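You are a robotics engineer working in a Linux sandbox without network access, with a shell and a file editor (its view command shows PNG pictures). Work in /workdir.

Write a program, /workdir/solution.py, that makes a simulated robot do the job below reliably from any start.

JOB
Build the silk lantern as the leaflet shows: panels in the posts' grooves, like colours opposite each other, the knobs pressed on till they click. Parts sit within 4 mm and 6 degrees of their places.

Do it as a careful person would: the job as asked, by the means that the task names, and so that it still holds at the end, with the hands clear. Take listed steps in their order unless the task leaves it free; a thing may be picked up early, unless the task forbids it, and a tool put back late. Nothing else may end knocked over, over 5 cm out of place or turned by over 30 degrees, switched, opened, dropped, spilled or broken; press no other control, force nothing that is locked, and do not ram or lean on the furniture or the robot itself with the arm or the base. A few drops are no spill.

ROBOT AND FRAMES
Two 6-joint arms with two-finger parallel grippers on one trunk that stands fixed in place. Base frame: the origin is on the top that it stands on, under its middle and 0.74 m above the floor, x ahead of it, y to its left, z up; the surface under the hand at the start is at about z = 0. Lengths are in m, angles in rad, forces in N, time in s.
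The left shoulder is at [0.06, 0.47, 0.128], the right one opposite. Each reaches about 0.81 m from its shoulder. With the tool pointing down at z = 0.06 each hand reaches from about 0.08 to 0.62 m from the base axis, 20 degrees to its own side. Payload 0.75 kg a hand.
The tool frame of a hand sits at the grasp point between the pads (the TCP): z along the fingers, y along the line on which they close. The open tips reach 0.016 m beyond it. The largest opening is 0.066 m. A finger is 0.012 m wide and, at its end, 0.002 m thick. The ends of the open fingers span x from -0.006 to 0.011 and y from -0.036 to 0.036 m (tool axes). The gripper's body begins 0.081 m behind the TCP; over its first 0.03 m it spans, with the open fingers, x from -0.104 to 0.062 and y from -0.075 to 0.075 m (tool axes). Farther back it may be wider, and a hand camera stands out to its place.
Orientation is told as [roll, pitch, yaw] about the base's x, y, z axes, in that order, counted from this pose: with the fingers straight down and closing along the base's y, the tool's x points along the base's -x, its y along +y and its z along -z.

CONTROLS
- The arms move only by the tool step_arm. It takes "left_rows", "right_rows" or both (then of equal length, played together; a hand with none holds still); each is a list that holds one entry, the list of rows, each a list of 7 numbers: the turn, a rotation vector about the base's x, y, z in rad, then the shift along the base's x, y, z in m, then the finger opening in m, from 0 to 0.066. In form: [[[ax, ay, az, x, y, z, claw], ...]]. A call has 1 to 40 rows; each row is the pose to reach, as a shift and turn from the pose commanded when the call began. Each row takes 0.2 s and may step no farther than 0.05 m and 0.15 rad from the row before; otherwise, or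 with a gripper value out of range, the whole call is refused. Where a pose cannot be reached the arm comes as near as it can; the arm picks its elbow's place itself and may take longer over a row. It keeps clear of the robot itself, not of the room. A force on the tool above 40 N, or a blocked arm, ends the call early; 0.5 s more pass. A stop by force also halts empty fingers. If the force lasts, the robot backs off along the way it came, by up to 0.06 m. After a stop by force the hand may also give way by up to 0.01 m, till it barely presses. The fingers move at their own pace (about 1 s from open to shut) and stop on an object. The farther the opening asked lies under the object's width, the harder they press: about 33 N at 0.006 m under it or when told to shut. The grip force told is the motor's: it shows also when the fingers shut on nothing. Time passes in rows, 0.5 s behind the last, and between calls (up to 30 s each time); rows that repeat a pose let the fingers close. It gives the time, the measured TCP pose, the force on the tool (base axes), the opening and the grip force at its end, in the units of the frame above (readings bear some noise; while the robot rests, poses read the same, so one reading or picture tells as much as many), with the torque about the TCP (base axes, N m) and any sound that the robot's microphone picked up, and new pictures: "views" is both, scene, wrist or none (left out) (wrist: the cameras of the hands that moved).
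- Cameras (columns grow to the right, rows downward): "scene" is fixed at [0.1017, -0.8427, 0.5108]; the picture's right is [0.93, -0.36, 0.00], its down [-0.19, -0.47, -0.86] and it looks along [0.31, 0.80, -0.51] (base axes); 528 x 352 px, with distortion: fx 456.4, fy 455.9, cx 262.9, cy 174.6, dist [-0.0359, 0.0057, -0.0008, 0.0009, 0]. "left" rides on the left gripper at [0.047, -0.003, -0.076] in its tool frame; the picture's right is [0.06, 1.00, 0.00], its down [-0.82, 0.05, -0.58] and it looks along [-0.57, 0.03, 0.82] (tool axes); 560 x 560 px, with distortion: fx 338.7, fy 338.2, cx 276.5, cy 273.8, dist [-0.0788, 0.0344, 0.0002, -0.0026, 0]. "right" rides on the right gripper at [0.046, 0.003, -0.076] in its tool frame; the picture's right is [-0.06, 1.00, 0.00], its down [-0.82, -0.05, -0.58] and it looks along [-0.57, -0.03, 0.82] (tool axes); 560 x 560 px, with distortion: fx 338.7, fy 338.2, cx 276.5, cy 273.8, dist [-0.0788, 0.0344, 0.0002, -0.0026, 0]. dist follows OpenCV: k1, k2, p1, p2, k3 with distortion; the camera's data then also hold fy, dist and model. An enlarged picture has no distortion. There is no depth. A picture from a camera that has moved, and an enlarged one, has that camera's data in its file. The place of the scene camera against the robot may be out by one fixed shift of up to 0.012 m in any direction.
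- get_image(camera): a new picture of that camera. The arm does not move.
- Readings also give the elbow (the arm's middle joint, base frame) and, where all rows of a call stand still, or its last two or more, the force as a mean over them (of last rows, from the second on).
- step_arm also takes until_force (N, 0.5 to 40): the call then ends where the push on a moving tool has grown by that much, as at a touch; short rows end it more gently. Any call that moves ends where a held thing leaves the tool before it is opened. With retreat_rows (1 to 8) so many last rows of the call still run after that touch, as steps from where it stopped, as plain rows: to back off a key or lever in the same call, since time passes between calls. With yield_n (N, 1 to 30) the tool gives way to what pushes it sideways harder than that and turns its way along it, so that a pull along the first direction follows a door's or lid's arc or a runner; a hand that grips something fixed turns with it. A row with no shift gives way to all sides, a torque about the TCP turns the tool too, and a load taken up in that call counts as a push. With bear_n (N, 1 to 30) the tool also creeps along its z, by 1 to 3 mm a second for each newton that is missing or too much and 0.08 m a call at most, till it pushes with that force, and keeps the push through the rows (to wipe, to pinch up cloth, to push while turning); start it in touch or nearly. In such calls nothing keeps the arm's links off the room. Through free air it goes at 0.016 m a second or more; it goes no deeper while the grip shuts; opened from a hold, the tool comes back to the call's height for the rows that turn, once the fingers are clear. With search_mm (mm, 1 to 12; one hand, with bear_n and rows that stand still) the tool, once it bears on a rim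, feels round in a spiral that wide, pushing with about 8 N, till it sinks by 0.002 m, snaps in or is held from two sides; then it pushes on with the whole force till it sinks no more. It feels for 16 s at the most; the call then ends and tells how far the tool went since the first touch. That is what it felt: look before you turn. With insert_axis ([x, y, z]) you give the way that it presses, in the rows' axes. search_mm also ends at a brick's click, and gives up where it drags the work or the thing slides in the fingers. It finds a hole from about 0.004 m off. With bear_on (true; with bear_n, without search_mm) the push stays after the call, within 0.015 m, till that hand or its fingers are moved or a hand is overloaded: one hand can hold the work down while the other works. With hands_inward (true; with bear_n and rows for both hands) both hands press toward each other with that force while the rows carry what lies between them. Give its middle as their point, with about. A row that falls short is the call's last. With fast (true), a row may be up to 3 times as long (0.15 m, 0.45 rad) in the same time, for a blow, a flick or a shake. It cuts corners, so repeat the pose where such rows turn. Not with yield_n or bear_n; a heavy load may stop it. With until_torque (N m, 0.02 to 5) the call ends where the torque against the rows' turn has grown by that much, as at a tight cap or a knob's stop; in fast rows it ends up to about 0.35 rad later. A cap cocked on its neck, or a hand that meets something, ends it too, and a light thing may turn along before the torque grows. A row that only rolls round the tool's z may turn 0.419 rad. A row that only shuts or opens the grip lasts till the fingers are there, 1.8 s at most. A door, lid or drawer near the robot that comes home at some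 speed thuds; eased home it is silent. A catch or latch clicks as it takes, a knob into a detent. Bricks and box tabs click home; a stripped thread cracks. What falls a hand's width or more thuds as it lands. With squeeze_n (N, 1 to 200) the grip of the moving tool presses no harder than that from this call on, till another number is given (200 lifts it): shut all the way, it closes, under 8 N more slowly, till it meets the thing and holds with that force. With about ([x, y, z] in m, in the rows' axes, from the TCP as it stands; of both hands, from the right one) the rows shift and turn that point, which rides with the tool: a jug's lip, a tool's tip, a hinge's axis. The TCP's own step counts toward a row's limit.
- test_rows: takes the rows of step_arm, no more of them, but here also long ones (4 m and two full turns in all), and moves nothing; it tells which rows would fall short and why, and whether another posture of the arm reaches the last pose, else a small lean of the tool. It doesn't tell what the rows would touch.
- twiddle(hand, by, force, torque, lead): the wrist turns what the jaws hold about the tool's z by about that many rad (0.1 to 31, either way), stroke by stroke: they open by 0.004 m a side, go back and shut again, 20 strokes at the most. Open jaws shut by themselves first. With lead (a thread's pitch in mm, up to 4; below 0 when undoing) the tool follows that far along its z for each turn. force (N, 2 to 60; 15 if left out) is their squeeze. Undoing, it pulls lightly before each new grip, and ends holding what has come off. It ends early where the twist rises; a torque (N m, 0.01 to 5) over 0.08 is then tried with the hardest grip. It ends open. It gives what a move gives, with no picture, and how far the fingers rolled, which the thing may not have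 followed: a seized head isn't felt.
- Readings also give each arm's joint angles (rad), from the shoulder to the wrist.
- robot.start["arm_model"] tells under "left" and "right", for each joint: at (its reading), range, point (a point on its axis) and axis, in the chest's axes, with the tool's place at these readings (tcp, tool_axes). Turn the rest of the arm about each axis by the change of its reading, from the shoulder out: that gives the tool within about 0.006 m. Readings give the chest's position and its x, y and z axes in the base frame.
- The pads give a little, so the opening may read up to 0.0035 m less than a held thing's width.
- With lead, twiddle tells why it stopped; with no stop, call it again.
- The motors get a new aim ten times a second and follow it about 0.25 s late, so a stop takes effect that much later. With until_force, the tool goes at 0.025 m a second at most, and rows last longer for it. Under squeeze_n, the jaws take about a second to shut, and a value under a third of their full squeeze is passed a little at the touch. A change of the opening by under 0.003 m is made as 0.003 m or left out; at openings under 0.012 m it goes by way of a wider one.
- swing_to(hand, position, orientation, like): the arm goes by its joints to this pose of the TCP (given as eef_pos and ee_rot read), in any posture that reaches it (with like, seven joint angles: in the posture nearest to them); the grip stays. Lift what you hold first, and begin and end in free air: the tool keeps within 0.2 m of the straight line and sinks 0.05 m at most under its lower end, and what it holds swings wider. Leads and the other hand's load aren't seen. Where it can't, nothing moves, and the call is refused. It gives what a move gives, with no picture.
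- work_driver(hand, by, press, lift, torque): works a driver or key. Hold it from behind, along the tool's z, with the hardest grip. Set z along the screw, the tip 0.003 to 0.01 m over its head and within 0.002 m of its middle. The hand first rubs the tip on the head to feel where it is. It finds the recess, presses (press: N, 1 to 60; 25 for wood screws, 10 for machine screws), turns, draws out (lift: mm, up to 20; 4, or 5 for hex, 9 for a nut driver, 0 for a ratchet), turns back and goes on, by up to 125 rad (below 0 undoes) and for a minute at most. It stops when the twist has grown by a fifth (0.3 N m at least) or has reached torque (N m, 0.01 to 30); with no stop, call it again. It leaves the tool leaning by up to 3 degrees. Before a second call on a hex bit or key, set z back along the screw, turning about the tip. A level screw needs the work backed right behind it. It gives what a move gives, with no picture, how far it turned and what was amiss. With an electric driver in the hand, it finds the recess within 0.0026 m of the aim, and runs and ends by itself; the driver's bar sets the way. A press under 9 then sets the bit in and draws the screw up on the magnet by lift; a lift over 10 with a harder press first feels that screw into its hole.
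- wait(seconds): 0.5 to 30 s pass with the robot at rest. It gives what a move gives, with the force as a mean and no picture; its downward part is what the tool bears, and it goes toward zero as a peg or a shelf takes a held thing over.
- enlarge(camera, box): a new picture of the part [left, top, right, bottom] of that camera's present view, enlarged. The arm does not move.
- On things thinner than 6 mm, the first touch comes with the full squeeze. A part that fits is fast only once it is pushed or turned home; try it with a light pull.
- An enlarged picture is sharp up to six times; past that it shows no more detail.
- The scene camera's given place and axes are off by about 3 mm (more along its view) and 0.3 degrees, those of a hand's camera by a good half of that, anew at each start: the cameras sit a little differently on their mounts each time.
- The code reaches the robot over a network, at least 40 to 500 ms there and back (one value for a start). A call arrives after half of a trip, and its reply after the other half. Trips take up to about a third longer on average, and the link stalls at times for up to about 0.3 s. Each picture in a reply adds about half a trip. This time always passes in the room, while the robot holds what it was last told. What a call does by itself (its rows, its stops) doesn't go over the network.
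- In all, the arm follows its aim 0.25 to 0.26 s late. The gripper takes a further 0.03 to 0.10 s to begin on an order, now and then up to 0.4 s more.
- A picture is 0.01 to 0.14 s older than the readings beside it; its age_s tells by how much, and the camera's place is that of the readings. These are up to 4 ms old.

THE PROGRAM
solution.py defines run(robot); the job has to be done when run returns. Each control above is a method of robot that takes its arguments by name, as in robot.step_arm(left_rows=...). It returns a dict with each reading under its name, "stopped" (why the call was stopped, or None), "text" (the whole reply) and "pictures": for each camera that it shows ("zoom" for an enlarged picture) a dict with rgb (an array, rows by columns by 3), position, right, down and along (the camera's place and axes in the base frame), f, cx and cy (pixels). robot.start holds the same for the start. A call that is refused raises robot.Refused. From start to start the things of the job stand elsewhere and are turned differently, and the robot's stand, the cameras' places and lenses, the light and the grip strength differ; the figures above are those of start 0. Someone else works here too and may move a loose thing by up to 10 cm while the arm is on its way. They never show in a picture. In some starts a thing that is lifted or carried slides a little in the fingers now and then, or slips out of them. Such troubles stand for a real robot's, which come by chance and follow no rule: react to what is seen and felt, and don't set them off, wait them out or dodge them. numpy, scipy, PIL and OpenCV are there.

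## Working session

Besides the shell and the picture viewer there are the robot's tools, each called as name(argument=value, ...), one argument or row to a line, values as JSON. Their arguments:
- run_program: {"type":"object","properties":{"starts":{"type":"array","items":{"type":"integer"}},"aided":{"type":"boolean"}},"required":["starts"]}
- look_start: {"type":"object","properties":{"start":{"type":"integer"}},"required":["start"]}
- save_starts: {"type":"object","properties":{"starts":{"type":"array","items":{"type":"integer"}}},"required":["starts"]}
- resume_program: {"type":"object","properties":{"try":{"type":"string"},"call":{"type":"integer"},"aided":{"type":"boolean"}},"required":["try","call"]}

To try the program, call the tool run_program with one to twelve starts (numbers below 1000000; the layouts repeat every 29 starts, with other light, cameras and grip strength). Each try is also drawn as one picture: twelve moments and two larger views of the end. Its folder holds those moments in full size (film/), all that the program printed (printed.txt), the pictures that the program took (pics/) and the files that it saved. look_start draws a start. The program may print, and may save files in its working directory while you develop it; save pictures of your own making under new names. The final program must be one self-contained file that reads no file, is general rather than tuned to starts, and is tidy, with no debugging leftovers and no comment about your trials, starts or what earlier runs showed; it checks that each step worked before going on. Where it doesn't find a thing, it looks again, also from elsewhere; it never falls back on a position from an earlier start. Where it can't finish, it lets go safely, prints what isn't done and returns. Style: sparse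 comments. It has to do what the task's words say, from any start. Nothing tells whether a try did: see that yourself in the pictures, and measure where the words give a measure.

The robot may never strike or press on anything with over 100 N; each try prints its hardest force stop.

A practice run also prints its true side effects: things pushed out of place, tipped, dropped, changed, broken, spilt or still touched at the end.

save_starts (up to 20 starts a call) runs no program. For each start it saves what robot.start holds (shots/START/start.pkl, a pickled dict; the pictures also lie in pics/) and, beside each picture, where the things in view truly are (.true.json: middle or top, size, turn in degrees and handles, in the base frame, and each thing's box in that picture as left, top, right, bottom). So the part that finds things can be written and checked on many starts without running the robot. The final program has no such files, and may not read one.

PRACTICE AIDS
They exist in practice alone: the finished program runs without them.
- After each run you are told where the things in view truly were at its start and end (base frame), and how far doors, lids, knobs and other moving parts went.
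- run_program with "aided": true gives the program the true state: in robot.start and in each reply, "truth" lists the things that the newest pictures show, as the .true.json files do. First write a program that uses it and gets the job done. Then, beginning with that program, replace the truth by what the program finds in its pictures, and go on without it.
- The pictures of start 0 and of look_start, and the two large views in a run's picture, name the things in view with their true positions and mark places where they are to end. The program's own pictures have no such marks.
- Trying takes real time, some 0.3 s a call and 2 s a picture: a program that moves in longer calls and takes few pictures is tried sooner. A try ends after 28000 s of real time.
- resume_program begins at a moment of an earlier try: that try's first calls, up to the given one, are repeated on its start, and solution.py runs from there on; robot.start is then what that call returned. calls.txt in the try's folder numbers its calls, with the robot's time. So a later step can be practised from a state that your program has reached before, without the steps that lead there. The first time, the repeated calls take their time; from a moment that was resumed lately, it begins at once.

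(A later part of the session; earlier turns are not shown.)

```bash
cd /workdir && cat src/p3_arm.py
```

```text
# ---------------------------------------------------------------- the arms

WIDE = 0.066
FAR = 0.05


def read_pose(reply, side):
    return pose(reply[side + '_eef_pos'], Rotation.from_euler('xyz', reply[side + '_ee_rot']).as_matrix() @ TOOL_DOWN)


def picture_pose(picture):
    U, _, V = np.linalg.svd(np.array([picture['right'], picture['down'], picture['along']], float).T)
    return pose(picture['position'], U @ V)


def gaps(shape, poses, others):
    """The distance, up to FAR, from a shape at each of these poses to the other (shape, pose) pairs."""
    gap = np.full(len(poses), FAR)
    for other, T in others:
        rel = inv(T) @ poses
        R, p = rel[:, :3, :3], rel[:, :3, 3]
        near = other.distance(R @ shape.middle + p) < shape.radius + FAR
        near[near] = shape.distance(((other.middle - p[near])[:, None] @ R[near])[:, 0]) < other.radius + FAR if near.any() else []
        if near.any():
            R, p = R[near], p[near, None]
            both = np.minimum(other.distance(shape.cloud @ R.transpose(0, 2, 1) + p).min(1),
                              shape.distance((other.cloud - p) @ R).min(1))
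            gap[near] = np.minimum(gap[near], both)
    return gap


class Arm:
    """Moves one arm by joint angles, leading each joint by as much as weight and friction hold it back."""

    STICK = np.array([2.8, 6.9, 4.8, 3.6, 3.5, 2.8]) * 1e-3
    DROOP = np.array([0, 20.0, 7.5, 8.5, 7.0, 0]) * 1e-3

    def __init__(self, robot, world, side):
        self.robot, self.world, self.side = robot, world, side
        self.chain = Chain(robot.start, side)
        self.command, self.in_step = read_pose(robot.start, side), False
        self.q = self.chain.solve(self.command)
        stand = Node(world, 'stand', None, pose(), spread(0.3, 2.5))
        self.tool = ToolNode(world, side, stand, self.chain, self.q)
        mount = inv(self.command) @ picture_pose(robot.start['pictures'][side])
        self.camera = Node(world, 'camera', self.tool, mount, spread(0.2, (1.8, 1.8, 3)))
        self.camera.table = []
        self.fingers = [Node(world, 'finger', self.tool, pose(), shape=finger_shape(s)) for s in (-1, 1)]
        self.palm = Node(world, 'palm', self.tool, pose(), shape=palm_shape())
        self.links = [Node(world, 'link', None, pose(), shape=plain_shape((-42, -45, -45), (42, 45, 300), BLACK)) for _ in 'ab']
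        self.learned, self.way = np.zeros((2, 6)), np.zeros(6)
        self.claw, self.held, self.sounds = WIDE, None, ''
        self.note(robot.start)

    def note(self, reply):
        self.reply = reply
        self.sounds += reply.get('heard') or ''
        q = self.chain.solve(read_pose(reply, self.side))
        self.world.joints_moved(self.tool, q)
        self.stand_at(q, reply[self.side + '_opening'])

    def stand_at(self, q, opening):
        self.q = self.tool.q = q
        self.opening = opening
        for sign, finger in zip((-1, 1), self.fingers):
            finger.T = pose(Y * sign * (opening + 1.5 * MM * (self.claw == 0)) / 2)
        for link, T in zip(self.links, self.link_poses(q)):
            link.T = T

    @contextlib.contextmanager
    def imagine(self, q, opening):
        before = self.q, self.opening
        self.stand_at(q, opening)
        try:
            yield
        finally:
            self.stand_at(*before)

    def link_poses(self, q):
        _, axes, points = self.chain.links(q)
        along = unit(points[2:4] - points[1:3])
        return [pose(p, np.c_[np.cross(axes[1], z), axes[1], z]) for p, z in zip(points[1:3], along)]

    def pose(self):
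        return self.tool.pose()

    def pads(self):
        """The middle of the pads, as a pose in the held part."""
        return inv(self.held.T) @ pose(Z * 6 * MM)

    def lead(self, q, way):
        droop = np.r_[0, self.tool.loads(q), 0] * self.DROOP
        learned = self.learned.mean(0) + way * (self.learned[1] - self.learned[0]) / 2
        return way * (self.STICK + 0.32 * np.abs(droop)) - droop + learned

    def resume(self):
        """Sets the commanded pose anew, since it is unknown at the start and after a stop."""
        T = self.chain.forward(self.q + self.lead(self.q, 0))
        angles = Rotation.from_matrix(T[:3, :3] @ TOOL_DOWN.T).as_euler('xyz')
        try:
            self.note(self.robot.swing_to(hand=self.side, position=T[:3, 3].tolist(), orientation=angles.tolist(),
                                          like=list(self.reply[self.side + '_joint angles'])))
        except self.robot.Refused:
            return
        self.command, self.in_step = T, not self.reply['stopped']

    def send(self, commands, **options):
        """Plays commanded joint angles, a row each. False if the call was stopped."""
        commands = self.spaced(commands)
        for first in range(0, len(commands), 40):
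            poses = [self.chain.forward(q) for q in commands[first:first + 40]]
            back = self.command[:3, :3].T
            rows = [np.r_[turn_of(T[:3, :3] @ back), T[:3, 3] - self.command[:3, 3], self.claw].tolist() for T in poses]
            self.note(self.robot.step_arm(**{self.side + '_rows': [rows]}, **options))
            self.command = poses[-1]
            cut_short = self.reply['stopped'] or 'out of reach' in self.reply['text']
            if cut_short:
                self.command, self.in_step = read_pose(self.reply, self.side), False
            self.check_grip()
            if cut_short:
                return False
        return True

    def check_grip(self):
        if self.held and (self.reply['stopped'] or self.reply[self.side + '_grip_force'] < 6):
            self.note(self.robot.wait(seconds=1.5))
        if self.held and self.opening < 1.5 * MM:
            part, self.held = self.held, None
            fall = apply(part.pose(), part.shape.cloud)[:, 2].min()
            self.world.place(part, None, shifted(part.pose(), -Z * fall), np.zeros(6))
            raise Astray(part, 'slipped out of the hand')

    def spaced(self, commands):
        """Adds rows wherever one would step too far."""
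        out, last = [], self.chain.solve(self.command)
        for q in commands:
            A, B = self.chain.forward(last), self.chain.forward(q)
            count = max(norm(B[:3, 3] - A[:3, 3]) / 0.042, norm(turn_of(inv(A) @ B)) / 0.13, np.abs(q - last).max() / 0.13, 1)
            out += list(np.linspace(last, q, int(np.ceil(count)) + 1)[1:])
            last = q
        return out

    def follow(self, path, step=0.03, learn=0.5, rest=0, **options):
        """Goes through the joint angles of path in rows of at most step (m), easing in and out."""
        if not self.in_step:
            self.resume()
        points = [self.q]
        for q in path:
            A, B = self.chain.forward(points[-1]), self.chain.forward(q)
            count = max(norm(B[:3, 3] - A[:3, 3]) / step, norm(q - points[-1]) / min(0.11, 8 * step), 1)
            leg = np.linspace(points[-1], q, int(np.ceil(count)) + 1)
            if step > 0.012 and np.abs(leg[1] - leg[0]).max() > 0.02 and len(path) < 8:
                leg = np.r_[leg[:1], [0.6 * leg[0] + 0.4 * leg[1]], leg[1:-1], q + np.outer((0.45, 0.15, 0), leg[-2] - q)]
            points += list(leg[1:])
        way, commands = self.way, []
        for before, q in zip(points, points[1:]):
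            way = np.clip(way + (q - before) / 0.8e-3, -1, 1)
            commands.append(q + self.lead(q, way))
        self.way = way
        arrived = self.send(commands + commands[-1:] * rest, **options)
        if arrived and self.in_step:
            miss = learn * np.clip(points[-1] - self.q, -0.012, 0.012) * np.abs(way)
            self.learned = np.clip(self.learned + miss * np.where(np.array([way < 0, way > 0]), 1, 0.3), -0.02, 0.02)
        return arrived

    def grip(self, claw, squeeze=200):
        if not self.in_step:
            self.resume()
        self.claw = claw
        self.note(self.robot.step_arm(**{self.side + '_rows': [[[0, 0, 0, 0, 0, 0, claw]] * 2]}, squeeze_n=squeeze))

    def straight(self, T, step=0.012, **options):
        """Moves the tool along a straight line, as far as it reaches."""
        A = self.pose()
        for share in (1, 0.8, 0.6, 0.4, 0.2):
            path = self.line(A, blend(A, T, share), -0.03)
            if path is not None:
                return self.follow(path[1:], step, **options) and share == 1
        return False

    def rise(self, height, step=0.012):
        return self.straight(shifted(self.pose(), Z * height), step, learn=0)

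    def settle(self, T, points, within, tries=8, above=Z):
        """Comes down on the pose T until these points of the tool are near their places, seen from above.

        Each joint arrives the way that it will go on. It sticks and jumps, so this takes a few tries.
        """
        for count in range(tries):
            q = self.tool.joints_for(T)
            if self.chain.room(q) < -0.03:
                raise Trouble('a place is out of reach of the %s arm' % self.side)
            down = q - self.tool.joints_for(shifted(T, above * 4 * MM))
            back = q - np.sign(down) * np.maximum(np.abs(down), 0.005)
            self.follow([back, back, q], step=0.0015, learn=0.6 if count == 0 else 0.3)
            miss = norm(np.cross(apply(self.pose(), points) - apply(T, points), above)).max()
            if miss < within * (1 + 0.12 * count):
                break
        return miss

    def look(self):
        self.view = View(self.robot.get_image(camera=self.side)['pictures'][self.side], self.camera).balance(self.world)
        return self.view

    def zoom(self, points, least=110):
        """An enlarged picture round these points, or None if they are out of view."""
        seen = apply(inv(self.camera.pose()), points)
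        pixels = self.view.pixels(seen)
        pixels = pixels[self.view.inside(pixels, 0) & (seen[:, 2] > 0)]
        if not len(pixels):
            return None
        size = np.clip(np.ptp(pixels, axis=0).max() + 30, least, self.view.size.min())
        corner = np.clip((pixels.min(0) + pixels.max(0) - size) / 2, 0, self.view.size - size)
        box = [int(v) for v in (*corner, *(corner + size))]
        view = View(self.robot.enlarge(camera=self.side, box=box)['pictures']['zoom'], self.camera)
        return view.balance(self.world)

    # ------------------------------------------------------------ free paths

    def hand(self, T, opening):
        """The (shape, pose) of the fingers and the palm, with the tool at T."""
        return [(f.shape, T @ pose(Y * sign * opening / 2)) for f, sign in zip(self.fingers, (-1, 1))] + [(self.palm.shape, T)]

    def clearance(self, qs, ignore=(), opening=None, load=None, floor=0.0):
        """How far the arm is from everything at each of these joint angles. load is (body, its pose in the tool)."""
        if load is None and self.held and self.held not in ignore:
            load = self.held, self.held.T
        tools = np.array([self.tool.pose_at(q) for q in qs])
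        links = np.array([self.link_poses(q) for q in qs])
        hand = self.hand(tools, max(self.opening, self.claw) if opening is None else opening)
        parts = [(*piece, extra) for piece, extra in zip(hand, (0, 0, 6 * MM))] + [(self.links[1].shape, links[:, 1], 10 * MM)]
        if load:
            parts.append((load[0].shape, tools @ load[1], 0))
        others = [(b.shape, b.pose()) for b in self.world.bodies()
                  if not (b.within(self.tool) or b in self.links or b in ignore or (load and b is load[0]))]
        others += self.world.keep_out.values()
        gap = np.full(len(qs), FAR)
        for shape, poses, extra in parts:
            lowest = (poses[:, 2, :3] @ shape.cloud.T).min(1) + poses[:, 2, 3]
            gap = np.minimum(gap, np.minimum(gaps(shape, poses, others), lowest - floor) - extra)
        return gap

    def route(self, goal, margin=0.022):
        """A joint path to the goal that keeps clear of things, and of the table where it can."""
        ends = np.array([self.q, goal])
        for floor in (0.07, 0.03, 0.0):
            if (self.clearance(ends, floor=floor) >= np.minimum(self.clearance(ends), margin)).all():
                break
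        end_gaps = self.clearance(ends, floor=floor)

        def free(a, b):
            qs = np.linspace(a, b, int(norm(a - b) / 0.035) + 2)
            away = np.maximum(norm(qs[:, None] - ends) - 0.15, 0)
            need = np.minimum((end_gaps - 1.5 * MM + 0.04 * away).min(1), margin)
            return all((self.clearance(qs[k::4], floor=floor) >= need[k::4]).all() for k in (2, 0, 1, 3) if k < len(qs))

        path = list(ends) if free(*ends) else self.detour(ends, free)
        return (self.lowered(path, free) if self.held else path)[1:]

    def detour(self, ends, free):
        trees = [[[q]] for q in ends]
        for count in range(600):
            mine, other = trees[count % 2], trees[1 - count % 2]
            if count < 40 or RNG.random() < 0.3:
                T = self.chain.forward(mine[RNG.integers(len(mine))][-1])
                q = self.chain.solve(shifted(T, RNG.normal(size=3) * 0.03 + Z * RNG.uniform(0, 0.15)))
            else:
                q = ends[0] + RNG.random() * (ends[1] - ends[0]) + RNG.normal(size=6) * 0.4
            q = np.clip(q, self.chain.low + 0.06, self.chain.high - 0.06)
            branch = min(mine, key=lambda path: norm(path[-1] - q))
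            q = branch[-1] + (q - branch[-1]) * min(1, 0.6 / (norm(q - branch[-1]) + 1e-9))
            if not free(branch[-1], q):
                continue
            mine.append(branch + [q])
            rest = min(other, key=lambda path: norm(path[-1] - q))
            if free(q, rest[-1]):
                path = (mine[-1] + rest[::-1])[::1 if count % 2 == 0 else -1]
                short = path[:1]
                while len(path) > 1:
                    k = next(k for k in range(len(path) - 1, 0, -1) if k == 1 or free(path[0], path[k]))
                    path = path[k:]
                    short.append(path[0])
                return short
        raise Trouble('no free way for the %s arm' % self.side)

    def lowered(self, path, free):
        """Bends a path so that the load stays low and well inside the table."""
        middle = apply(self.held.T, self.held.shape.middle)

        def risk(a, b):
            points = np.array([apply(self.chain.forward(q), middle) for q in np.linspace(a, b, 6)])
            outside = norm(points[:, :2] - np.clip(points[:, :2], (0.24, -0.35), (0.42, 0.05)))
            danger = 1 + (points[:, 2] / 0.17) ** 3 + (outside / 0.07) ** 2
            return (norm(np.diff(points, axis=0)) + 0.01 * norm(a - b)) @ (danger[1:] + danger[:-1])

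        for _ in range(2):
            k = np.argmax(norm(np.diff(path, axis=0)))
            if norm(path[k + 1] - path[k]) > 0.6:
                path.insert(k + 1, (path[k] + path[k + 1]) / 2)
        for k in np.tile(np.arange(1, len(path) - 1), 120):
            a, q, b = path[k - 1:k + 2]
            new = q + RNG.random() ** 2 * (RNG.normal(size=6) * (0.1, 0.12, 0.12, 0.3, 0.2, 0.3) + ((a + b) / 2 - q) * RNG.random())
            if self.chain.room(new) > 0.05 and risk(a, new) + risk(new, b) < 0.995 * (risk(a, q) + risk(q, b)) and free(a, new) and free(new, b):
                path[k] = new
        return path

    def travel(self, goal):
        if goal is None:
            raise Trouble('a place is out of reach of the %s arm' % self.side)
        for _ in range(3):
            if self.follow(self.route(goal), learn=0.25):
                return
            self.rise(0.02)
        raise Trouble('the %s arm is held up' % self.side)

    def strain(self, T):
        """How awkward a pose is for the arm; infinite where it is out of reach."""
        true = self.chain.solve(inv(self.tool.parent.pose()) @ T)
        q = true - self.tool.T[:6]
        room = np.minimum(q - self.chain.low, self.chain.high - q)
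        if room.min() < 0.035:
            return np.inf
        return np.exp(-room / (0.1, 0.1, 0.15, 0.1, 0.08, 0.15)).sum() + 0.1 * q[3] ** 2 + 0.02 * q[5] ** 2

    def line(self, A, B, margin=0.0):
        """Joint angles along a straight line of the tool, or None where it is out of reach."""
        count = int(max(norm(B[:3, 3] - A[:3, 3]) / 0.015, norm(turn_of(inv(A) @ B)) / 0.1)) + 1
        qs = [self.tool.joints_for(blend(A, B, t), margin) for t in np.linspace(0, 1, count + 1)]
        if any(q is None for q in qs) or np.abs(np.diff(qs, axis=0)).max() > 0.5:
            return None
        return qs

    def viewpoint(self, target, distance, way, within, floor, ignore):
        """Joint angles from which the camera sees the target along about this way."""
        aim = self.camera.T[:3, :3] @ unit([0, -0.2, 1])
        out = target - self.chain.shoulder
        found = []
        for lean, side, roll, scale in RNG.uniform((-1.4, -0.5, -2.9, 0.88), (0.3, 0.5, 2.9, 1.12), (900, 4)):
            R = rot_z(np.arctan2(out[1], out[0])) @ rot_y(lean) @ rot_x(side) @ rot_z(roll) @ TOOL_DOWN
            off = np.arccos(np.clip(R @ aim @ unit(way), -1, 1))
            if off < within:
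                q = self.tool.joints_for(pose(target - R @ (aim * distance * scale + self.camera.T[:3, 3]), R), 0.1)
                if q is not None:
                    found.append((2 * off + 0.35 * norm(q - self.q) + 2 * abs(scale - 1), q))
        for _, q in sorted(found, key=lambda pair: pair[0])[:60]:
            if self.clearance([q], floor=floor)[0] > 0.03 and self.sees(q, target, ignore):
                return q
        return None

    def sees(self, q, target, ignore):
        camera = self.tool.pose_at(q) @ self.camera.T
        others = [b for b in self.world.bodies() if not (b.within(self.tool) or b in self.links or b in ignore)]
        ray = apply(inv(camera), target)
        return cast(others, camera, ray[None] / ray[2])[0][0] > ray[2] - 0.015
```

```bash
cd /workdir && cat src/p4_scene.py
```

```text
# ---------------------------------------------------------------- what is where

HALF = np.arange(0, 180, 4) * DEG
ON_TABLE = spread((0.01, 0.01, 3), (4, 4, 0.05))
NUDGED = spread((0.01, 0.01, 0.3), (0.5, 0.5, 0.01))
IN_STAND = {'post': spread((0.3, 0.3, 1), (0.6, 0.6, 0.2)), 'panel': spread((1.8, 0.2, 0.3), (0.7, 2.5, 0.2))}
IN_HOLDER = [pose(c * 0.03 / PITCH + Z * STAND_FLOOR) for c in CORNERS]
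COUNTS = {'base': 1, 'candle': 1, 'holder': 1, 'panel': 4, 'frame': 1, 'knob': 4}

TURNED = np.arange(-44, 45, 4) * DEG
LYING = {'candle': pose((-0.024, 0, 0.019), rot_y(90 * DEG)), 'knob': pose((-0.012, 0, 0.0082), rot_y(81.6 * DEG)),
         'post': pose((-0.068, 0, 0.01), rot_y(90 * DEG)), 'panel': pose((0, 0.057, 0.0025), rot_x(90 * DEG))}


def leaflet_shape():
    s = Shape()
    s.solid([(x, y, z) for y in (-215, 215) for x, z in ((-3, 0), (125, 270), (200, 270), (200, 0))], PAPER)
    return s.done()


def leaflet_pattern():
    """Bare table before its foot and beside it, paper behind."""
    x, y = np.meshgrid(*[np.arange(-100, 101) * CELL / MM] * 2)
    before = (x > -25) & (x < -3) & (np.abs(y) < 205)
    behind = (x > 2) & (x < 16) & (np.abs(y) < 205)
    beside = (x > 2) & (x < 16) & (np.abs(np.abs(y) - 232) < 12)
    kernel = (behind / behind.sum() - 0.8 * before / before.sum() - 0.2 * beside / beside.sum()).astype(np.float32)
    return [(WAX, 0.0, kernel), (TABLE, 0.0, -kernel)]


def groove_turn(world, views, T):
    """The quarter turn that lays the grooves of a post at T where its faces show dark middles, and whether that is sure."""
    votes, counts = np.zeros(4), np.full(4, 15)
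    for view, k in itertools.product(views, range(4)):
        F = inv(view.pose()) @ T @ pose(R=rot_z(k * np.pi / 2))
        eye = inv(F)[:3, 3] - X * 0.01
        if eye[0] < max(0.02, 0.4 * abs(eye[1])):
            continue
        points = apply(F, np.array([(10, y, z) for z in range(30, 135, 5) for y in (-6.6, 0, 6.6)]) * MM)
        pixels = view.pixels(points)
        depth = cast(world.bodies(), view.pose(), points / points[:, 2:], 0.3 * MM)[0]
        good = ((depth > points[:, 2] - 2 * MM) & view.inside(pixels)).reshape(-1, 3).all(1)
        light = pick_up(view.tones, pixels[None])[0, :, 0].reshape(-1, 3)[good]
        votes[k] += (np.clip(np.minimum(light[:, 0], light[:, 2]) - light[:, 1], -0.1, 0.4) - 0.1).sum()
        counts[k] += good.sum()
    fits = np.array([np.roll([1, 1, -1, -1], k) @ (votes / counts) for k in range(4)])
    return pose(R=rot_z(fits.argmax() * np.pi / 2)), np.diff(np.sort(fits))[-1] > 0.15


def unrest(shape, T, others):
    """How far a thing at T is from resting on the table and the others: sunk in, or short of support on some side."""
    mine, theirs = apply(T, shape.cloud), np.concatenate([apply(S, other.cloud) for other, S in others])
    gap = np.min([mine[:, 2]] + [other.distance(apply(inv(S), mine)) for other, S in others], axis=0)
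    gap = np.r_[gap, shape.distance(apply(inv(T), theirs))]
    beyond = (np.r_[mine, theirs] - apply(T, shape.middle)) @ ring(1, 0, 16).T > -4 * MM
    return max(-gap.min(), np.where(beyond, gap[:, None], FAR).min(0).max())


class Scene:
    """Finds the parts and keeps track of them."""

    def __init__(self, robot):
        self.robot, self.world = robot, World()
        self.right, self.left = Arm(robot, self.world, 'right'), Arm(robot, self.world, 'left')
        self.shapes = {'base': base_shape(), 'candle': candle_shape(), 'post': post_shape(), 'frame': frame_shape(),
                       'knob': knob_shape(), **{colour: panel_shape(colour) for colour in (PINK, TEAL, SILK)}}
        self.shapes['plain post'] = post_shape(())
        self.shapes['holder'] = compound([(self.shapes['plain post'], T) for T in IN_HOLDER])
        self.parts, self.views, self.base = [], [], None
        self.leaflet = Node(self.world, 'leaflet', None, pose())
        for name, low, high in (('unseen', (100, -650, 0), (800, 800, 172)), ('back', (560, -650, 0), (900, 800, 265)),
                                ('other work', (150, 290, 0), (800, 800, 60)), ('other stand', (450, 270, 0), (800, 800, 170)),
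                                ('other leaflet', (560, 250, 0), (800, 800, 270)), ('pole', (-150, -45, 0), (42, 45, 600))):
            self.world.keep_out[name] = plain_shape(low, high, BLACK), pose()
        for arm in (self.right, self.left):
            self.world.keep_out[arm.side] = plain_shape((-90, -75, -128), (75, 75, 30), BLACK), pose(arm.chain.shoulder)

    def all(self, name):
        return [part for part in self.parts if part.name == name]

    def add(self, name, T, sigma=ON_TABLE, kind=None, parent=None):
        self.parts.append(Node(self.world, name, parent, T, sigma, self.shapes[kind or name]))
        return self.parts[-1]

    def refit(self, views, parts):
        """Fits parts to earlier views, one after the other."""
        found = []
        for view in views:
            tool, now = view.camera.parent, view.camera.parent.q
            self.world.joints_moved(tool, view.q)
            found += fit(self.world, [view], parts).values()
            self.world.joints_moved(tool, now)
        return np.array(found)

    def take_in(self, view):
        """Uses one more view of the survey; the base is the first thing to be looked for."""
        self.views.append(view)
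        if self.base is None:
            score, T = Plan([view]).search(pattern([(self.shapes['base'], pose())], [0.027]), TURNED, 1)[0]
            if score < 0.75:
                return
            self.base = self.add('base', T, spread((0.01, 0.01, 4), (25, 25, 0.05)))
            self.refit(self.views[::-1], [self.base])
        else:
            fit(self.world, [view], self.parts)

    def find_parts(self, panels):
        """Looks through the views so far for what is still missing."""
        plan = Plan(self.views)
        score, T = plan.search(leaflet_pattern(), np.arange(-24, 25, 3) * DEG, 1)[0]
        if score > 0.5:
            self.leaflet.T, self.leaflet.shape = T, leaflet_shape()
            self.world.keep_out.pop('back', None)
            plan.bar(self.leaflet.shape, T)
        for name, least, heights, yaws in (('frame', 0.6, [0.009], TURNED), ('candle', 0.42, [0.025, 0.046, 0.056], [0]),
                                           ('knob', 0.5, [0.018], [0]), ('holder', 0.42, [0.09, 0.135, 0.156], TURNED)):
            for score, T in plan.search(pattern([(self.shapes[name], pose())], heights), yaws, 6, 0.02):
                if score > least and len(self.all(name)) < COUNTS[name] and self.vacant(T, 0.02):
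                    self.add(name, T)
        if panels and not self.all('panel'):
            self.find_panels(plan)
        self.parts.sort(key=lambda part: -part.shape.radius)
        self.refit(self.views, self.parts)

    def vacant(self, T, room):
        return all(norm((part.pose() - T)[:2, 3]) > room for part in self.parts)

    def find_panels(self, plan):
        parts = [(self.shapes[SILK], pose(Z * STAND_FLOOR))]
        cuts = pattern(parts, [0.07, 0.1, 0.118], WOOD) + pattern(parts, [0.1], SILK)
        first = plan.search(cuts, HALF, 1)[0][1]
        row = [(score, T) for score, T in plan.search(cuts, yaw_of(first) + np.arange(-2, 3, 2) * DEG, 12, 0.028)
               if score > 0.25 and abs((inv(first) @ T)[0, 3]) < 0.015 and norm((T - first)[:2, 3]) < 0.16][:4]
        offsets = np.sort([(inv(first) @ T)[:3, 3] for _, T in row], axis=0)
        if len(row) < 4 or np.abs(np.diff(offsets[:, 1]) - 0.046).max() > 0.014:
            return
        T = first @ pose((np.median(offsets[:, 0]), offsets[:, 1].mean(), 0))
        rack = Node(self.world, 'rack', None, T, ON_TABLE, plain_shape((-58, -90, 0), (58, 90, 28), PINE))
        panels = [self.add('panel', pose((0, y, STAND_FLOOR)), IN_STAND['panel'], SILK, rack)
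                  for y in offsets[:, 1] - offsets[:, 1].mean()]
        self.refit(self.views, panels)
        pinkness = np.array([self.pinkness(panel) for panel in panels])
        say('pinkness', pinkness)
        for panel, value in zip(panels, pinkness):
            panel.shape = self.shapes[PINK if value > np.median(pinkness) else TEAL]
        if np.diff(np.sort(pinkness))[1] < 0.25:
            self.parts = [part for part in self.parts if part not in panels]
            for node in (rack, *panels):
                node.shape = None

    def pinkness(self, panel):
        sums = {}
        for colour in (PINK, TEAL):
            panel.shape = self.shapes[colour]
            sums[colour] = np.array([colour_match(self.world, view, panel) for view in self.views])
        return np.average(sums[PINK][:, 0] - sums[TEAL][:, 0], weights=sums[PINK][:, 1] + 1)

    def track(self, views, parts, doubts, about=None, good=1.55, by_colour=True):
        """Fits parts, with ever wider doubt about the first, until they fit well.

        Gives how well (up to 2), or None if they are out of sight.
        """
        world, results = self.world, []
        saved = world.snapshot()
        for sigma in doubts:
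            world.restore(saved)
            world.doubt(parts[0], sigma, about)
            shares, marks = self.refit(views, parts).T
            colours, areas = np.array([colour_match(world, view, parts[0]) for view in views]).T
            seen = marks.sum() > 5 and areas.sum() > 60
            score = shares @ marks / (marks.sum() + 0.1)
            score += colours @ areas / (areas.sum() + 1) if by_colour else score
            results.append((seen * score - 0.04 * len(results), seen, world.snapshot()))
            say('   track', parts[0].name, shares, marks.astype(int), colours, areas.astype(int))
            if results[-1][0] > good or not results[0][1]:
                break
        score, seen, state = max(results, key=lambda result: result[0])
        world.restore(state if score > 1.0 else saved)
        return score if seen else None

    def peek(self, arm, target, distance, way=-Z, within=45 * DEG, ignore=(), floor=0.07):
        """Takes the camera to where it sees the target, and gives its view; None if there is no such place."""
        if not arm.held:
            arm.claw = WIDE
        q = arm.viewpoint(np.array(target), distance, way, within, floor, ignore)
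        if q is None:
            return None
        arm.travel(q)
        return arm.look()

    def park(self, arm):
        q = arm.chain.solve(pose(arm.chain.shoulder + (0.24, 0, 0.17), TOOL_DOWN))
        if norm(q - arm.q) > 0.05:
            arm.travel(q)

    def survey(self):
        right, left = self.right, self.left
        for arm in (left, right):
            arm.resume()
            arm.rise(max(0.005, 0.26 - arm.pose()[2, 3]))
        self.park(left)
        for jitter in (0, 0.05, 0.08):
            for arm, targets in ((right, ((0.3, -0.22), (0.2, -0.2), (0.24, -0.45), (0.42, -0.48), (0.58, -0.44), (0.5, -0.22),
                                          (0.42, -0.02), (0.22, 0.0))), (left, ((0.27, -0.02), (0.33, -0.12), (0.3, 0.12), (0.45, 0.08)))):
                for number, target in enumerate(targets):
                    view = self.peek(arm, np.r_[target + RNG.normal(size=2) * jitter, 0.03], 0.4)
                    if view:
                        if number < 2 and not jitter:
                            fit(self.world, [view], arm.fingers)
                        self.take_in(view)
                self.park(arm)
                self.find_parts(panels=arm is left)
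            missing = [name for name, count in COUNTS.items() if len(self.all(name)) < count]
            if not missing:
                break
        else:
            raise Trouble('not found: ' + ', '.join(missing))
        del self.world.keep_out['unseen']
        holder = self.all('holder')[0]
        turns = self.find_grooves(holder, IN_HOLDER, self.views)
        self.parts.remove(holder)
        holder.shape = plain_shape((-50, -50, 0), (50, 50, 28), PINE)
        for T, turn in zip(IN_HOLDER, turns):
            self.add('post', T @ turn, IN_STAND['post'], parent=holder)

    def find_grooves(self, body, posts, earlier=()):
        """Looks from near at the posts that stand at these poses in a body. Gives the quarter turn of each."""
        right, middle, views = self.right, body.pose()[:3, 3], []
        ways = [body.pose()[:3, :3] @ unit(c) for c in CORNERS]
        for way in sorted(ways, key=lambda way: way @ (right.chain.shoulder - middle)):
            view = self.peek(right, middle + Z * 0.1, 0.24, unit(way * 0.6 - Z), 20 * DEG, [body])
            if view:
                self.track([view], [body], [ON_TABLE * 0.5, ON_TABLE * 2])
                views.append(view)
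            turns, sure = zip(*(groove_turn(self.world, [*views, *earlier], body.pose() @ T) for T in posts))
            if all(sure) and len(views) > 1:
                break
        return turns

    # ------------------------------------------------------------ lost things

    def circle(self, thing, middle, radius, count, distance, floor):
        """Views of points round a middle, each looking inward."""
        views = []
        for angle in RNG.uniform(0, 7) + np.arange(count) * 2 * np.pi / count:
            outward = rot_z(angle)[:, 0]
            target = np.clip(middle + radius * outward, (0.1, -0.52, 0.01), (0.56, 0.2, 0.17))
            arm, other = (self.left, self.right) if target[1] > 0 and not self.left.held else (self.right, self.left)
            self.park(other)
            view = self.peek(arm, target, distance, -Z - 0.5 * outward, 50 * DEG, [thing], floor)
            if view:
                fit(self.world, [view], [part for part in self.parts if not part.within(thing.parent or thing)
                                         and part.shape.radius > 0.04 and not isinstance(part.parent, ToolNode)])
                views.append(view)
        return views

    def seek(self, thing, homes):
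        """Looks in ever wider circles for a thing that has fallen or was moved. homes are (parent, pose) to try first."""
        near, views = apply(thing.pose(), thing.shape.middle) * (1, 1, 0) + Z * 0.03, []
        for radius, count in ((0.05, 3), (0.14, 4), (0.25, 6), (0.36, 8)):
            views += self.circle(thing, near, radius, count, 0.32, 0.15)
            for closer in range(4):
                sure = self.recognise(thing, homes, views)
                if closer and sure > 1.4 - 0.15 * closer:
                    self.park(self.left)
                    return
                if sure < 0.4 or closer == 3:
                    break
                views += self.circle(thing, apply(thing.pose(), thing.shape.middle), 0, 2, 0.17 + thing.shape.radius, 0.07)
        raise Defeat('cannot find the ' + thing.name)

    def evidence(self, node, views):
        bodies = [body for body in self.world.bodies() if body.shape.stuff[0] != BLACK]
        shape = compound([(body.shape, inv(node.pose()) @ body.pose()) for body in bodies
                          if body.within(node) and body.shape.stuff[0] != PINE])
        return Evidence(views, [body for body in bodies if not (body.within(node) or body.within(self.left.tool))], shape)

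    def choose(self, node, trials, evidence, views, freely=0):
        """Puts a node at the best of the trials (parent, pose, doubt, favour). Gives how sure that is; over 1 will do.

        The best so far is then tried again freely, so many times.
        """
        world, saved = self.world, self.world.snapshot()
        others = world.things(but=[part for part in world.bodies() if part.within(node)])
        best = -9, 0, saved, None
        for trial in trials + [None] * freely:
            parent, T, sigma, favour = trial or (None, best[3], spread(9, 0.15 * node.shape.radius / MM), 0)
            if T is None:
                break
            world.restore(saved)
            world.place(node, parent, T, np.zeros(6))
            if evidence.scores(node.pose()[None])[0] < 0.08:
                continue
            middle = apply(node.pose(), node.shape.middle)
            clearest = sorted(views, key=lambda view: -evidence.worth(view, middle))[:4]
            edges = self.track(clearest, [part for part in self.parts if part.within(node)], [sigma], node.level(), by_colour=False) or 0
            colours = evidence.scores(node.pose()[None])[0]
            if not parent and norm(middle[:2] - self.base.pose()[:2, 3]) > 0.025:
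                favour -= 20 * np.clip(unrest(node.shape, node.pose(), others) - 4 * MM, 0, 0.012)
            say('   guess', node.name, favour, edges, colours, apply(node.pose(), node.shape.middle) * 1000, node.pose()[:3, 2])
            if colours + 0.5 * edges + favour > best[0]:
                best = colours + 0.5 * edges + favour, min(colours / 0.3, edges / 1.1), world.snapshot(), node.pose()
        world.restore(best[2])
        return best[1]

    def recognise(self, thing, homes, views):
        """Puts a lost thing, and the stand that it is in, where they fit the views best. Gives how sure that is."""
        stand, sure = thing if thing is self.base else thing.parent, 0
        if stand:
            evidence = self.evidence(stand, views)
            trials = [(None, T, ON_TABLE * 1.5, 0) for T in evidence.search(stand.T[:3, :3], 40 * DEG)]
            sure = self.choose(stand, [(None, stand.T, NUDGED, 0.15), *trials], evidence, views)
        if thing is not stand:
            if thing.name == 'post':
                thing.shape = self.shapes['plain post']
            evidence = self.evidence(thing, views)
            rests, small = evidence.search(np.eye(3)), thing.name == 'knob'
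            if thing.name in LYING:
                lying = LYING[thing.name]
                rests += [T @ inv(lying) @ pose(R=rot_z(angle * DEG)) @ lying for T in evidence.search(lying[:3, :3])
                          for angle in range(0, 360, 45 if small else 90)]
            trials = [(parent, T, spread((tilt, tilt, 1), (tilt, tilt, tilt)), 0.1 + 0.1 * bool(parent) - 0.02 * tilt)
                      for parent, T in homes for tilt in (0.7, 3)]
            trials += [(None, T, spread((3, 3, 20), (3, 3, 0.7)) if small else spread((0.01, 0.01, 6), (4, 4, 0.05)), 0.1) for T in rests]
            trials += [(None, T, spread(6, 4), 0) for T in [thing.pose(), *evidence.search()]]
            sure = self.choose(thing, trials, evidence, views, 4)
            if thing.name == 'post' and thing.parent:
                thing.shape = self.shapes['post']
            if thing.name in ('panel', 'frame') and thing.pose()[2, 2] < 0:
                self.world.place(thing, None, thing.pose() @ pose(2 * thing.shape.middle, rot_y(np.pi)), spread(1, 1))
        say('note', 'found', thing.name, sure, apply(thing.pose(), thing.shape.middle) * 1000, tilt_of(thing.pose()) / DEG)
        return sure
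```

```bash
cd /workdir && cat src/p1_core.py
```

```text
"""Builds the silk lantern: candle, posts, panels, frame, knobs.

Every part is tracked by fitting its model to the edges in the hand cameras' pictures. The same
filter learns how far the arms are from their readings. Each part is steered home by sight.
"""
import contextlib
import itertools

import cv2
import numpy as np
from scipy.ndimage import median_filter
from scipy.spatial import ConvexHull
from scipy.spatial.transform import Rotation

MM = 0.001
DEG = np.pi / 180
X, Y, Z = np.eye(3)
TOOL_DOWN = np.diag([-1.0, 1.0, -1.0])
RNG = np.random.default_rng(0)


class Trouble(Exception):
    """A step did not work."""


class Defeat(Trouble):
    """Trying again would not help."""


class Astray(Trouble):
    """A thing is not where it was thought to be."""

    def __init__(self, thing, how='is not in its place'):
        super().__init__('the %s %s' % (thing.name, how))
        self.thing = thing


# ---------------------------------------------------------------- poses

def rot_x(a):
    c, s = np.cos(a), np.sin(a)
    return np.array([[1.0, 0, 0], [0, c, -s], [0, s, c]])


def rot_y(a):
    c, s = np.cos(a), np.sin(a)
    return np.array([[c, 0, s], [0, 1.0, 0], [-s, 0, c]])


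def rot_z(a):
    c, s = np.cos(a), np.sin(a)
    return np.array([[c, -s, 0], [s, c, 0], [0, 0, 1.0]])


def rot_of(vector):
    return cv2.Rodrigues(np.array(vector, float))[0]


def turn_of(R):
    return Rotation.from_matrix(R[:3, :3]).as_rotvec()


def pose(p=(0, 0, 0), R=None):
    T = np.eye(4)
    T[:3, 3] = p
    if R is not None:
        T[:3, :3] = R
    return T


def inv(T):
    return pose(-T[:3, 3] @ T[:3, :3], T[:3, :3].T)


def apply(T, points):
    return np.asarray(points, float) @ T[:3, :3].T + T[:3, 3]


def shifted(T, by):
    return pose(T[:3, 3] + by, T[:3, :3])


def skew(v):
    return np.array([[0, -v[2], v[1]], [v[2], 0, -v[0]], [-v[1], v[0], 0]])


def adjoint(T):
    A = np.zeros((6, 6))
    A[:3, :3] = A[3:, 3:] = T[:3, :3]
    A[3:, :3] = skew(T[:3, 3]) @ T[:3, :3]
    return A


def norm(v):
    return np.linalg.norm(v, axis=-1)


def unit(v):
    v = np.asarray(v, float)
    return v / (norm(v)[..., None] + 1e-12)


def yaw_of(T):
    return np.arctan2(T[1, 0], T[0, 0])


def tilt_of(T):
    return np.arccos(np.clip(T[2, 2], -1, 1))


def blend(A, B, t):
    return pose(A[:3, 3] + t * (B[:3, 3] - A[:3, 3]), rot_of(t * turn_of(B[:3, :3] @ A[:3, :3].T)) @ A[:3, :3])


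def spread(turn_deg, shift_mm):
    return np.r_[np.broadcast_to(turn_deg, 3) * DEG, np.broadcast_to(shift_mm, 3) * MM]


# ---------------------------------------------------------------- kinematics

class Chain:
    """A six-joint arm with a spherical wrist; all links point up at zero."""

    def __init__(self, start, side):
        model = start['arm_model'][side]
        points = np.array(model['point'])
        self.shoulder = points[1] + np.round(start['chest position'], 3)
        self.upper, self.fore = norm(points[3] - points[1]), norm(points[5] - points[3])
        self.hand = round(norm(model['tcp'] - points[5]), 3)
        outward = np.cross(model['axis'][1], Z) @ (points[3] - points[1])
        self.bend = np.arctan2(outward, points[3, 2] - points[1, 2]) - model['at'][1]
        self.low, self.high = np.array(model['range'])[[0, 1, 3, 4, 5, 6]].T.copy()
        self.low[2] = self.bend + 0.26
        self.low[4] = 0.22

    def links(self, q):
        """The tool's pose, the joints' axes and a point on each."""
        A = rot_z(q[0])
        B = A @ rot_y(q[1] + q[2])
        C = B @ rot_z(q[3])
        R = C @ rot_y(q[4]) @ rot_z(q[5])
        lean = q[1] + self.bend
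        elbow = self.shoulder + self.upper * (A[:, 0] * np.sin(lean) + Z * np.cos(lean))
        wrist = elbow + self.fore * B[:, 2]
        axes = np.array([Z, A[:, 1], A[:, 1], B[:, 2], C[:, 1], R[:, 2]])
        points = np.array([self.shoulder, self.shoulder, elbow, wrist, wrist, wrist])
        return pose(wrist + self.hand * R[:, 2], R), axes, points

    def forward(self, q):
        return self.links(q)[0]

    def solve(self, T, margin=None):
        """Joint angles for a tool pose; with a margin, None unless they are that far inside their ranges."""
        w = T[:3, 3] - self.hand * T[:3, 2] - self.shoulder
        c = (w @ w - self.upper ** 2 - self.fore ** 2) / (2 * self.upper * self.fore)
        b = np.arccos(np.clip(c, -1, 1))
        lean = np.arctan2(np.hypot(w[0], w[1]), w[2]) - np.arctan2(self.fore * np.sin(b), self.upper + self.fore * np.cos(b))
        waist = np.arctan2(w[1], w[0])
        M = (rot_z(waist) @ rot_y(lean + b)).T @ T[:3, :3]
        q = np.array([waist, lean - self.bend, b + self.bend, np.arctan2(M[1, 2], M[0, 2]),
                      np.arccos(np.clip(M[2, 2], -1, 1)), np.arctan2(M[2, 1], -M[2, 0])])
        return q if margin is None or self.room(q) >= margin else None

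    def room(self, q):
        return min((q - self.low).min(), (self.high - q).min())


# ---------------------------------------------------------------- shapes

TABLE, WOOD, BRASS, WAX, FLAME, PINK, TEAL, BLACK, PINE, SILK, PAPER = range(11)
SIDES = 12
PITCH = 54 * MM
CORNERS = [np.array([sx * PITCH, sy * PITCH, 0]) for sx, sy in ((-1, -1), (1, -1), (1, 1), (-1, 1))]
BASE_TOP = 30 * MM
SOCKET_FLOOR = 8 * MM
POST_WOOD = 137 * MM
POST_TIP = 159 * MM
PANEL_W, PANEL_H = 96 * MM, 114 * MM
FRAME_H = 12 * MM
STAND_FLOOR = 8 * MM
STAND_TOP = 28 * MM


class Shape:
    """Convex solids, plus the edges and round outlines that show in a picture. Given in mm."""

    def __init__(self):
        self.planes, self.stuff, self.cloud, self.edges, self.rounds = [], [], [], [], []

    def solid(self, points, stuff):
        points = np.array(points, float) * MM
        planes = np.unique(ConvexHull(points).equations.round(7), axis=0)
        self.planes.append(np.resize(planes, (SIDES + 2, 4)))
        self.stuff.append(stuff)
        self.cloud.append(points)
        on = np.abs(points @ planes[:, :3].T + planes[:, 3]) < 1e-5
        for i, j in itertools.combinations(range(len(points)), 2):
            if (on[i] & on[j]).sum() >= 2:
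                count = min(12, int(norm(points[i] - points[j]) / 0.012))
                self.cloud.append(np.linspace(points[i], points[j], count + 2)[1:-1])

    def edge(self, a, b, slack=0.15, dark=(0, 0, 0), border=False):
        """dark points to the darker side; a border counts only where two materials meet."""
        self.edges.append(np.r_[np.array(a) * MM, np.array(b) * MM, dark, slack * MM, border, 1])

    def loop(self, points, slack=0.15, hole=False, border=False):
        points = np.array(points, float)
        for a, b in zip(points, np.roll(points, -1, 0)):
            self.edge(a, b, slack, unit(points.mean(0) - (a + b) / 2) * hole, border)
            self.edges[-1][-1] = max(1, len(points) / 4) if hole else 1

    def box(self, low, high, stuff, edges=True):
        points = np.array(list(itertools.product(*zip(low, high))), float)
        self.solid(points, stuff)
        for a, b in itertools.combinations(points, 2):
            if edges and (a != b).sum() == 1:
                self.edge(a, b)

    def turned(self, profile, stuff, slack=0.15, solid=None):
        self.rounds.append((np.concatenate([ring(r, z, 40) for r, z in profile]) * MM, slack * MM))
        r, low, high = solid or (max(r for r, _ in profile), profile[0][1], profile[-1][1])
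        self.solid(np.r_[ring(r, low, SIDES), ring(r, high, SIDES)], stuff)

    def done(self):
        self.planes, self.stuff = np.array(self.planes), np.array(self.stuff)
        self.edges = np.array(self.edges).reshape(-1, 12)
        self.cloud = np.concatenate(self.cloud)
        self.middle = (self.cloud.min(0) + self.cloud.max(0)) / 2
        self.radius = norm(self.cloud - self.middle).max()
        return self

    def samples(self):
        """Points just under the surface: (the points, the number of each one's material, the materials)."""
        points = RNG.uniform(self.cloud.min(0), self.cloud.max(0), (12000, 3))
        depth = np.array([(points @ planes[:, :3].T + planes[:, 3]).max(1) for planes in self.planes])
        stuff = np.where(np.abs(depth.min(0) + 1.5 * MM) < 1.5 * MM, self.stuff[depth.argmin(0)], -1)
        stuffs = np.unique(stuff[stuff >= 0])
        groups = [points[stuff == s][:max(14, int(70 * (stuff == s).sum() / (stuff >= 0).sum()))] for s in stuffs]
        return np.concatenate(groups), np.repeat(np.arange(len(groups)), [len(g) for g in groups]), stuffs

    def distance(self, points):
        out = points @ self.planes[..., :3].reshape(-1, 3).T + self.planes[..., 3].ravel()
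        return out.reshape(*points.shape[:-1], len(self.planes), -1).max(-1).min(-1)


def compound(parts):
    """One shape made of (shape, pose) parts."""
    s = Shape()
    for shape, T in parts:
        s.planes += list(shape.planes @ inv(T))
        s.stuff += list(shape.stuff)
        s.cloud.append(apply(T, shape.cloud))
        e = shape.edges
        s.edges += list(np.c_[apply(T, e[:, :3]), apply(T, e[:, 3:6]), e[:, 6:9] @ T[:3, :3].T, e[:, 9:]])
        s.rounds += [(apply(T, points), slack) for points, slack in shape.rounds]
    return s.done()


def ring(r, z, n, at=(0, 0)):
    a = np.arange(n) * 2 * np.pi / n
    return np.c_[at[0] + r * np.cos(a), at[1] + r * np.sin(a), np.full(n, z)]


def square(half, z, at=(0, 0)):
    return np.array([[at[0] + sx * half, at[1] + sy * half, z] for sx, sy in ((-1, -1), (1, -1), (1, 1), (-1, 1))])


def base_shape():
    s = Shape()
    s.box((-78, -78, 0), (78, 78, 30), WOOD)
    for c in CORNERS:
        s.loop(square(10.6, 29.6, c / MM), 0.4, hole=True)
    s.loop(ring(19.8, 29.6, 16), 0.5, hole=True)
    return s.done()


def groove_edges(s, R):
    def at(*p):
        return R @ p
    for y in (-3.2, 3.2):
        s.edge(at(10, y, 137), at(5, y, 137), 0.1)
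        s.edge(at(10, y, 137), at(10, y, 20), 0.15, dark=at(0, -np.sign(y), 0))
    s.edge(at(5, -3.2, 137), at(5, 3.2, 137), 0.1)


def post_shape(grooves=(0, 1)):
    """The grooves face +x and +y."""
    s = Shape()
    s.box((-10, -10, 0), (10, 10, 137), WOOD, edges=False)
    s.loop(square(10, 0), hole=-1)
    for k in range(4):
        R = rot_z(k * np.pi / 2)
        s.edge(R @ (10, 10, 0), R @ (10, 10, 137))
        for y in (-1, 1):
            s.edge(R @ (10, 10 * y, 137), R @ (10, 3.2 * y, 137), 0.1)
        if k in grooves:
            groove_edges(s, R)
    s.turned([(3.5, 137), (3.5, 155), (1.2, 159)], BRASS, 0.1, solid=(3.5, 137, 157))
    return s.done()


def panel_shape(colour):
    s = Shape()
    for low, high in (((-48, 0), (-39, 114)), ((39, 0), (48, 114)), ((-39, 0), (39, 9)), ((-39, 105), (39, 114))):
        s.box((low[0], -2.5, low[1]), (high[0], 2.5, high[1]), WOOD, edges=False)
    s.box((-39, -0.5, 9), (39, 0.5, 105), colour, edges=False)
    outline = [(-48, 0), (48, 0), (48, 114), (-48, 114)]
    for x, z in outline:
        s.edge((x, -2.5, z), (x, 2.5, z), 0.1)
    for y in (-1, 1):
        s.loop([(x, 2.5 * y, z) for x, z in outline])
        for depth in (2.5, 0.5):
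            s.loop([(x, depth * y, z) for x, z in ((-39, 9), (39, 9), (39, 105), (-39, 105))], 0.25, border=True)
    return s.done()


def frame_shape():
    s = Shape()
    for k in range(4):
        s.solid(np.array(list(itertools.product((-68, 68), (40, 68), (0, 12)))) @ rot_z(k * np.pi / 2), WOOD)
    for half in (40, 68):
        s.loop(square(half, 0), 0.2)
        s.loop(square(half, 12))
    for a, b in zip(square(68, 0), square(68, 12)):
        s.edge(a, b)
    for c in CORNERS:
        s.loop(ring(4.2, 12, 8, c / MM), 0.2, hole=True)
    return s.done()


def candle_shape():
    s = Shape()
    s.turned([(19, 0), (19, 48)], WAX, 0.2)
    for z in (0, 48):
        s.loop(ring(19, z, 24), 0.2)
    s.turned([(1.5, 48), (4, 54), (3.3, 59), (0.6, 65)], FLAME, 0.4, solid=(3.5, 48, 62))
    return s.done()


def knob_shape():
    s = Shape()
    s.turned([(8.3, 0), (8.3, 12)], BRASS, 0.2)
    s.turned([(8.6, 12), (10.6, 15), (11, 18.5), (9.8, 22), (6, 24.3), (1, 25)], BRASS, 0.25, solid=(10, 13.5, 23))
    return s.done()


def plain_shape(low, high, stuff, edges=False):
    s = Shape()
    s.box(low, high, stuff, edges)
    return s.done()


def finger_shape(sign):
    """The inner face of the tip lies at y = 0."""
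    def slab(z, x0, x1, inner, outer):
        return [(x, y * sign, z) for x in (x0, x1) for y in (inner, outer)]
    s = Shape()
    s.solid(slab(16, -2.5, 7.5, 0, 2) + slab(-50, -20.7, 16, 4.9, 42), BLACK)
    s.solid(slab(-50, -20.7, 16, 4.9, 42) + slab(-81, -24, 22, 7, 42), BLACK)
    s.edge((7.5, 0, 16), (-2.5, 0, 16), 0.3)
    s.edge((-2.5, 0, 16), (-15.3, 3.4 * sign, -30.3), 0.3)
    s.edge((7.5, 2 * sign, 16), (10, 14 * sign, -3.8), 0.5)
    return s.done()


def palm_shape():
    s = Shape()
    for low, high in (((-45, -75, -125), (62, 75, -81)), ((-112, -30, -160), (-45, 30, -85)),
                      ((28, -22, -81), (64, 22, -66)), ((-42, -45, -235), (42, 45, -125))):
        s.box(low, high, BLACK, edges=False)
    return s.done()
```

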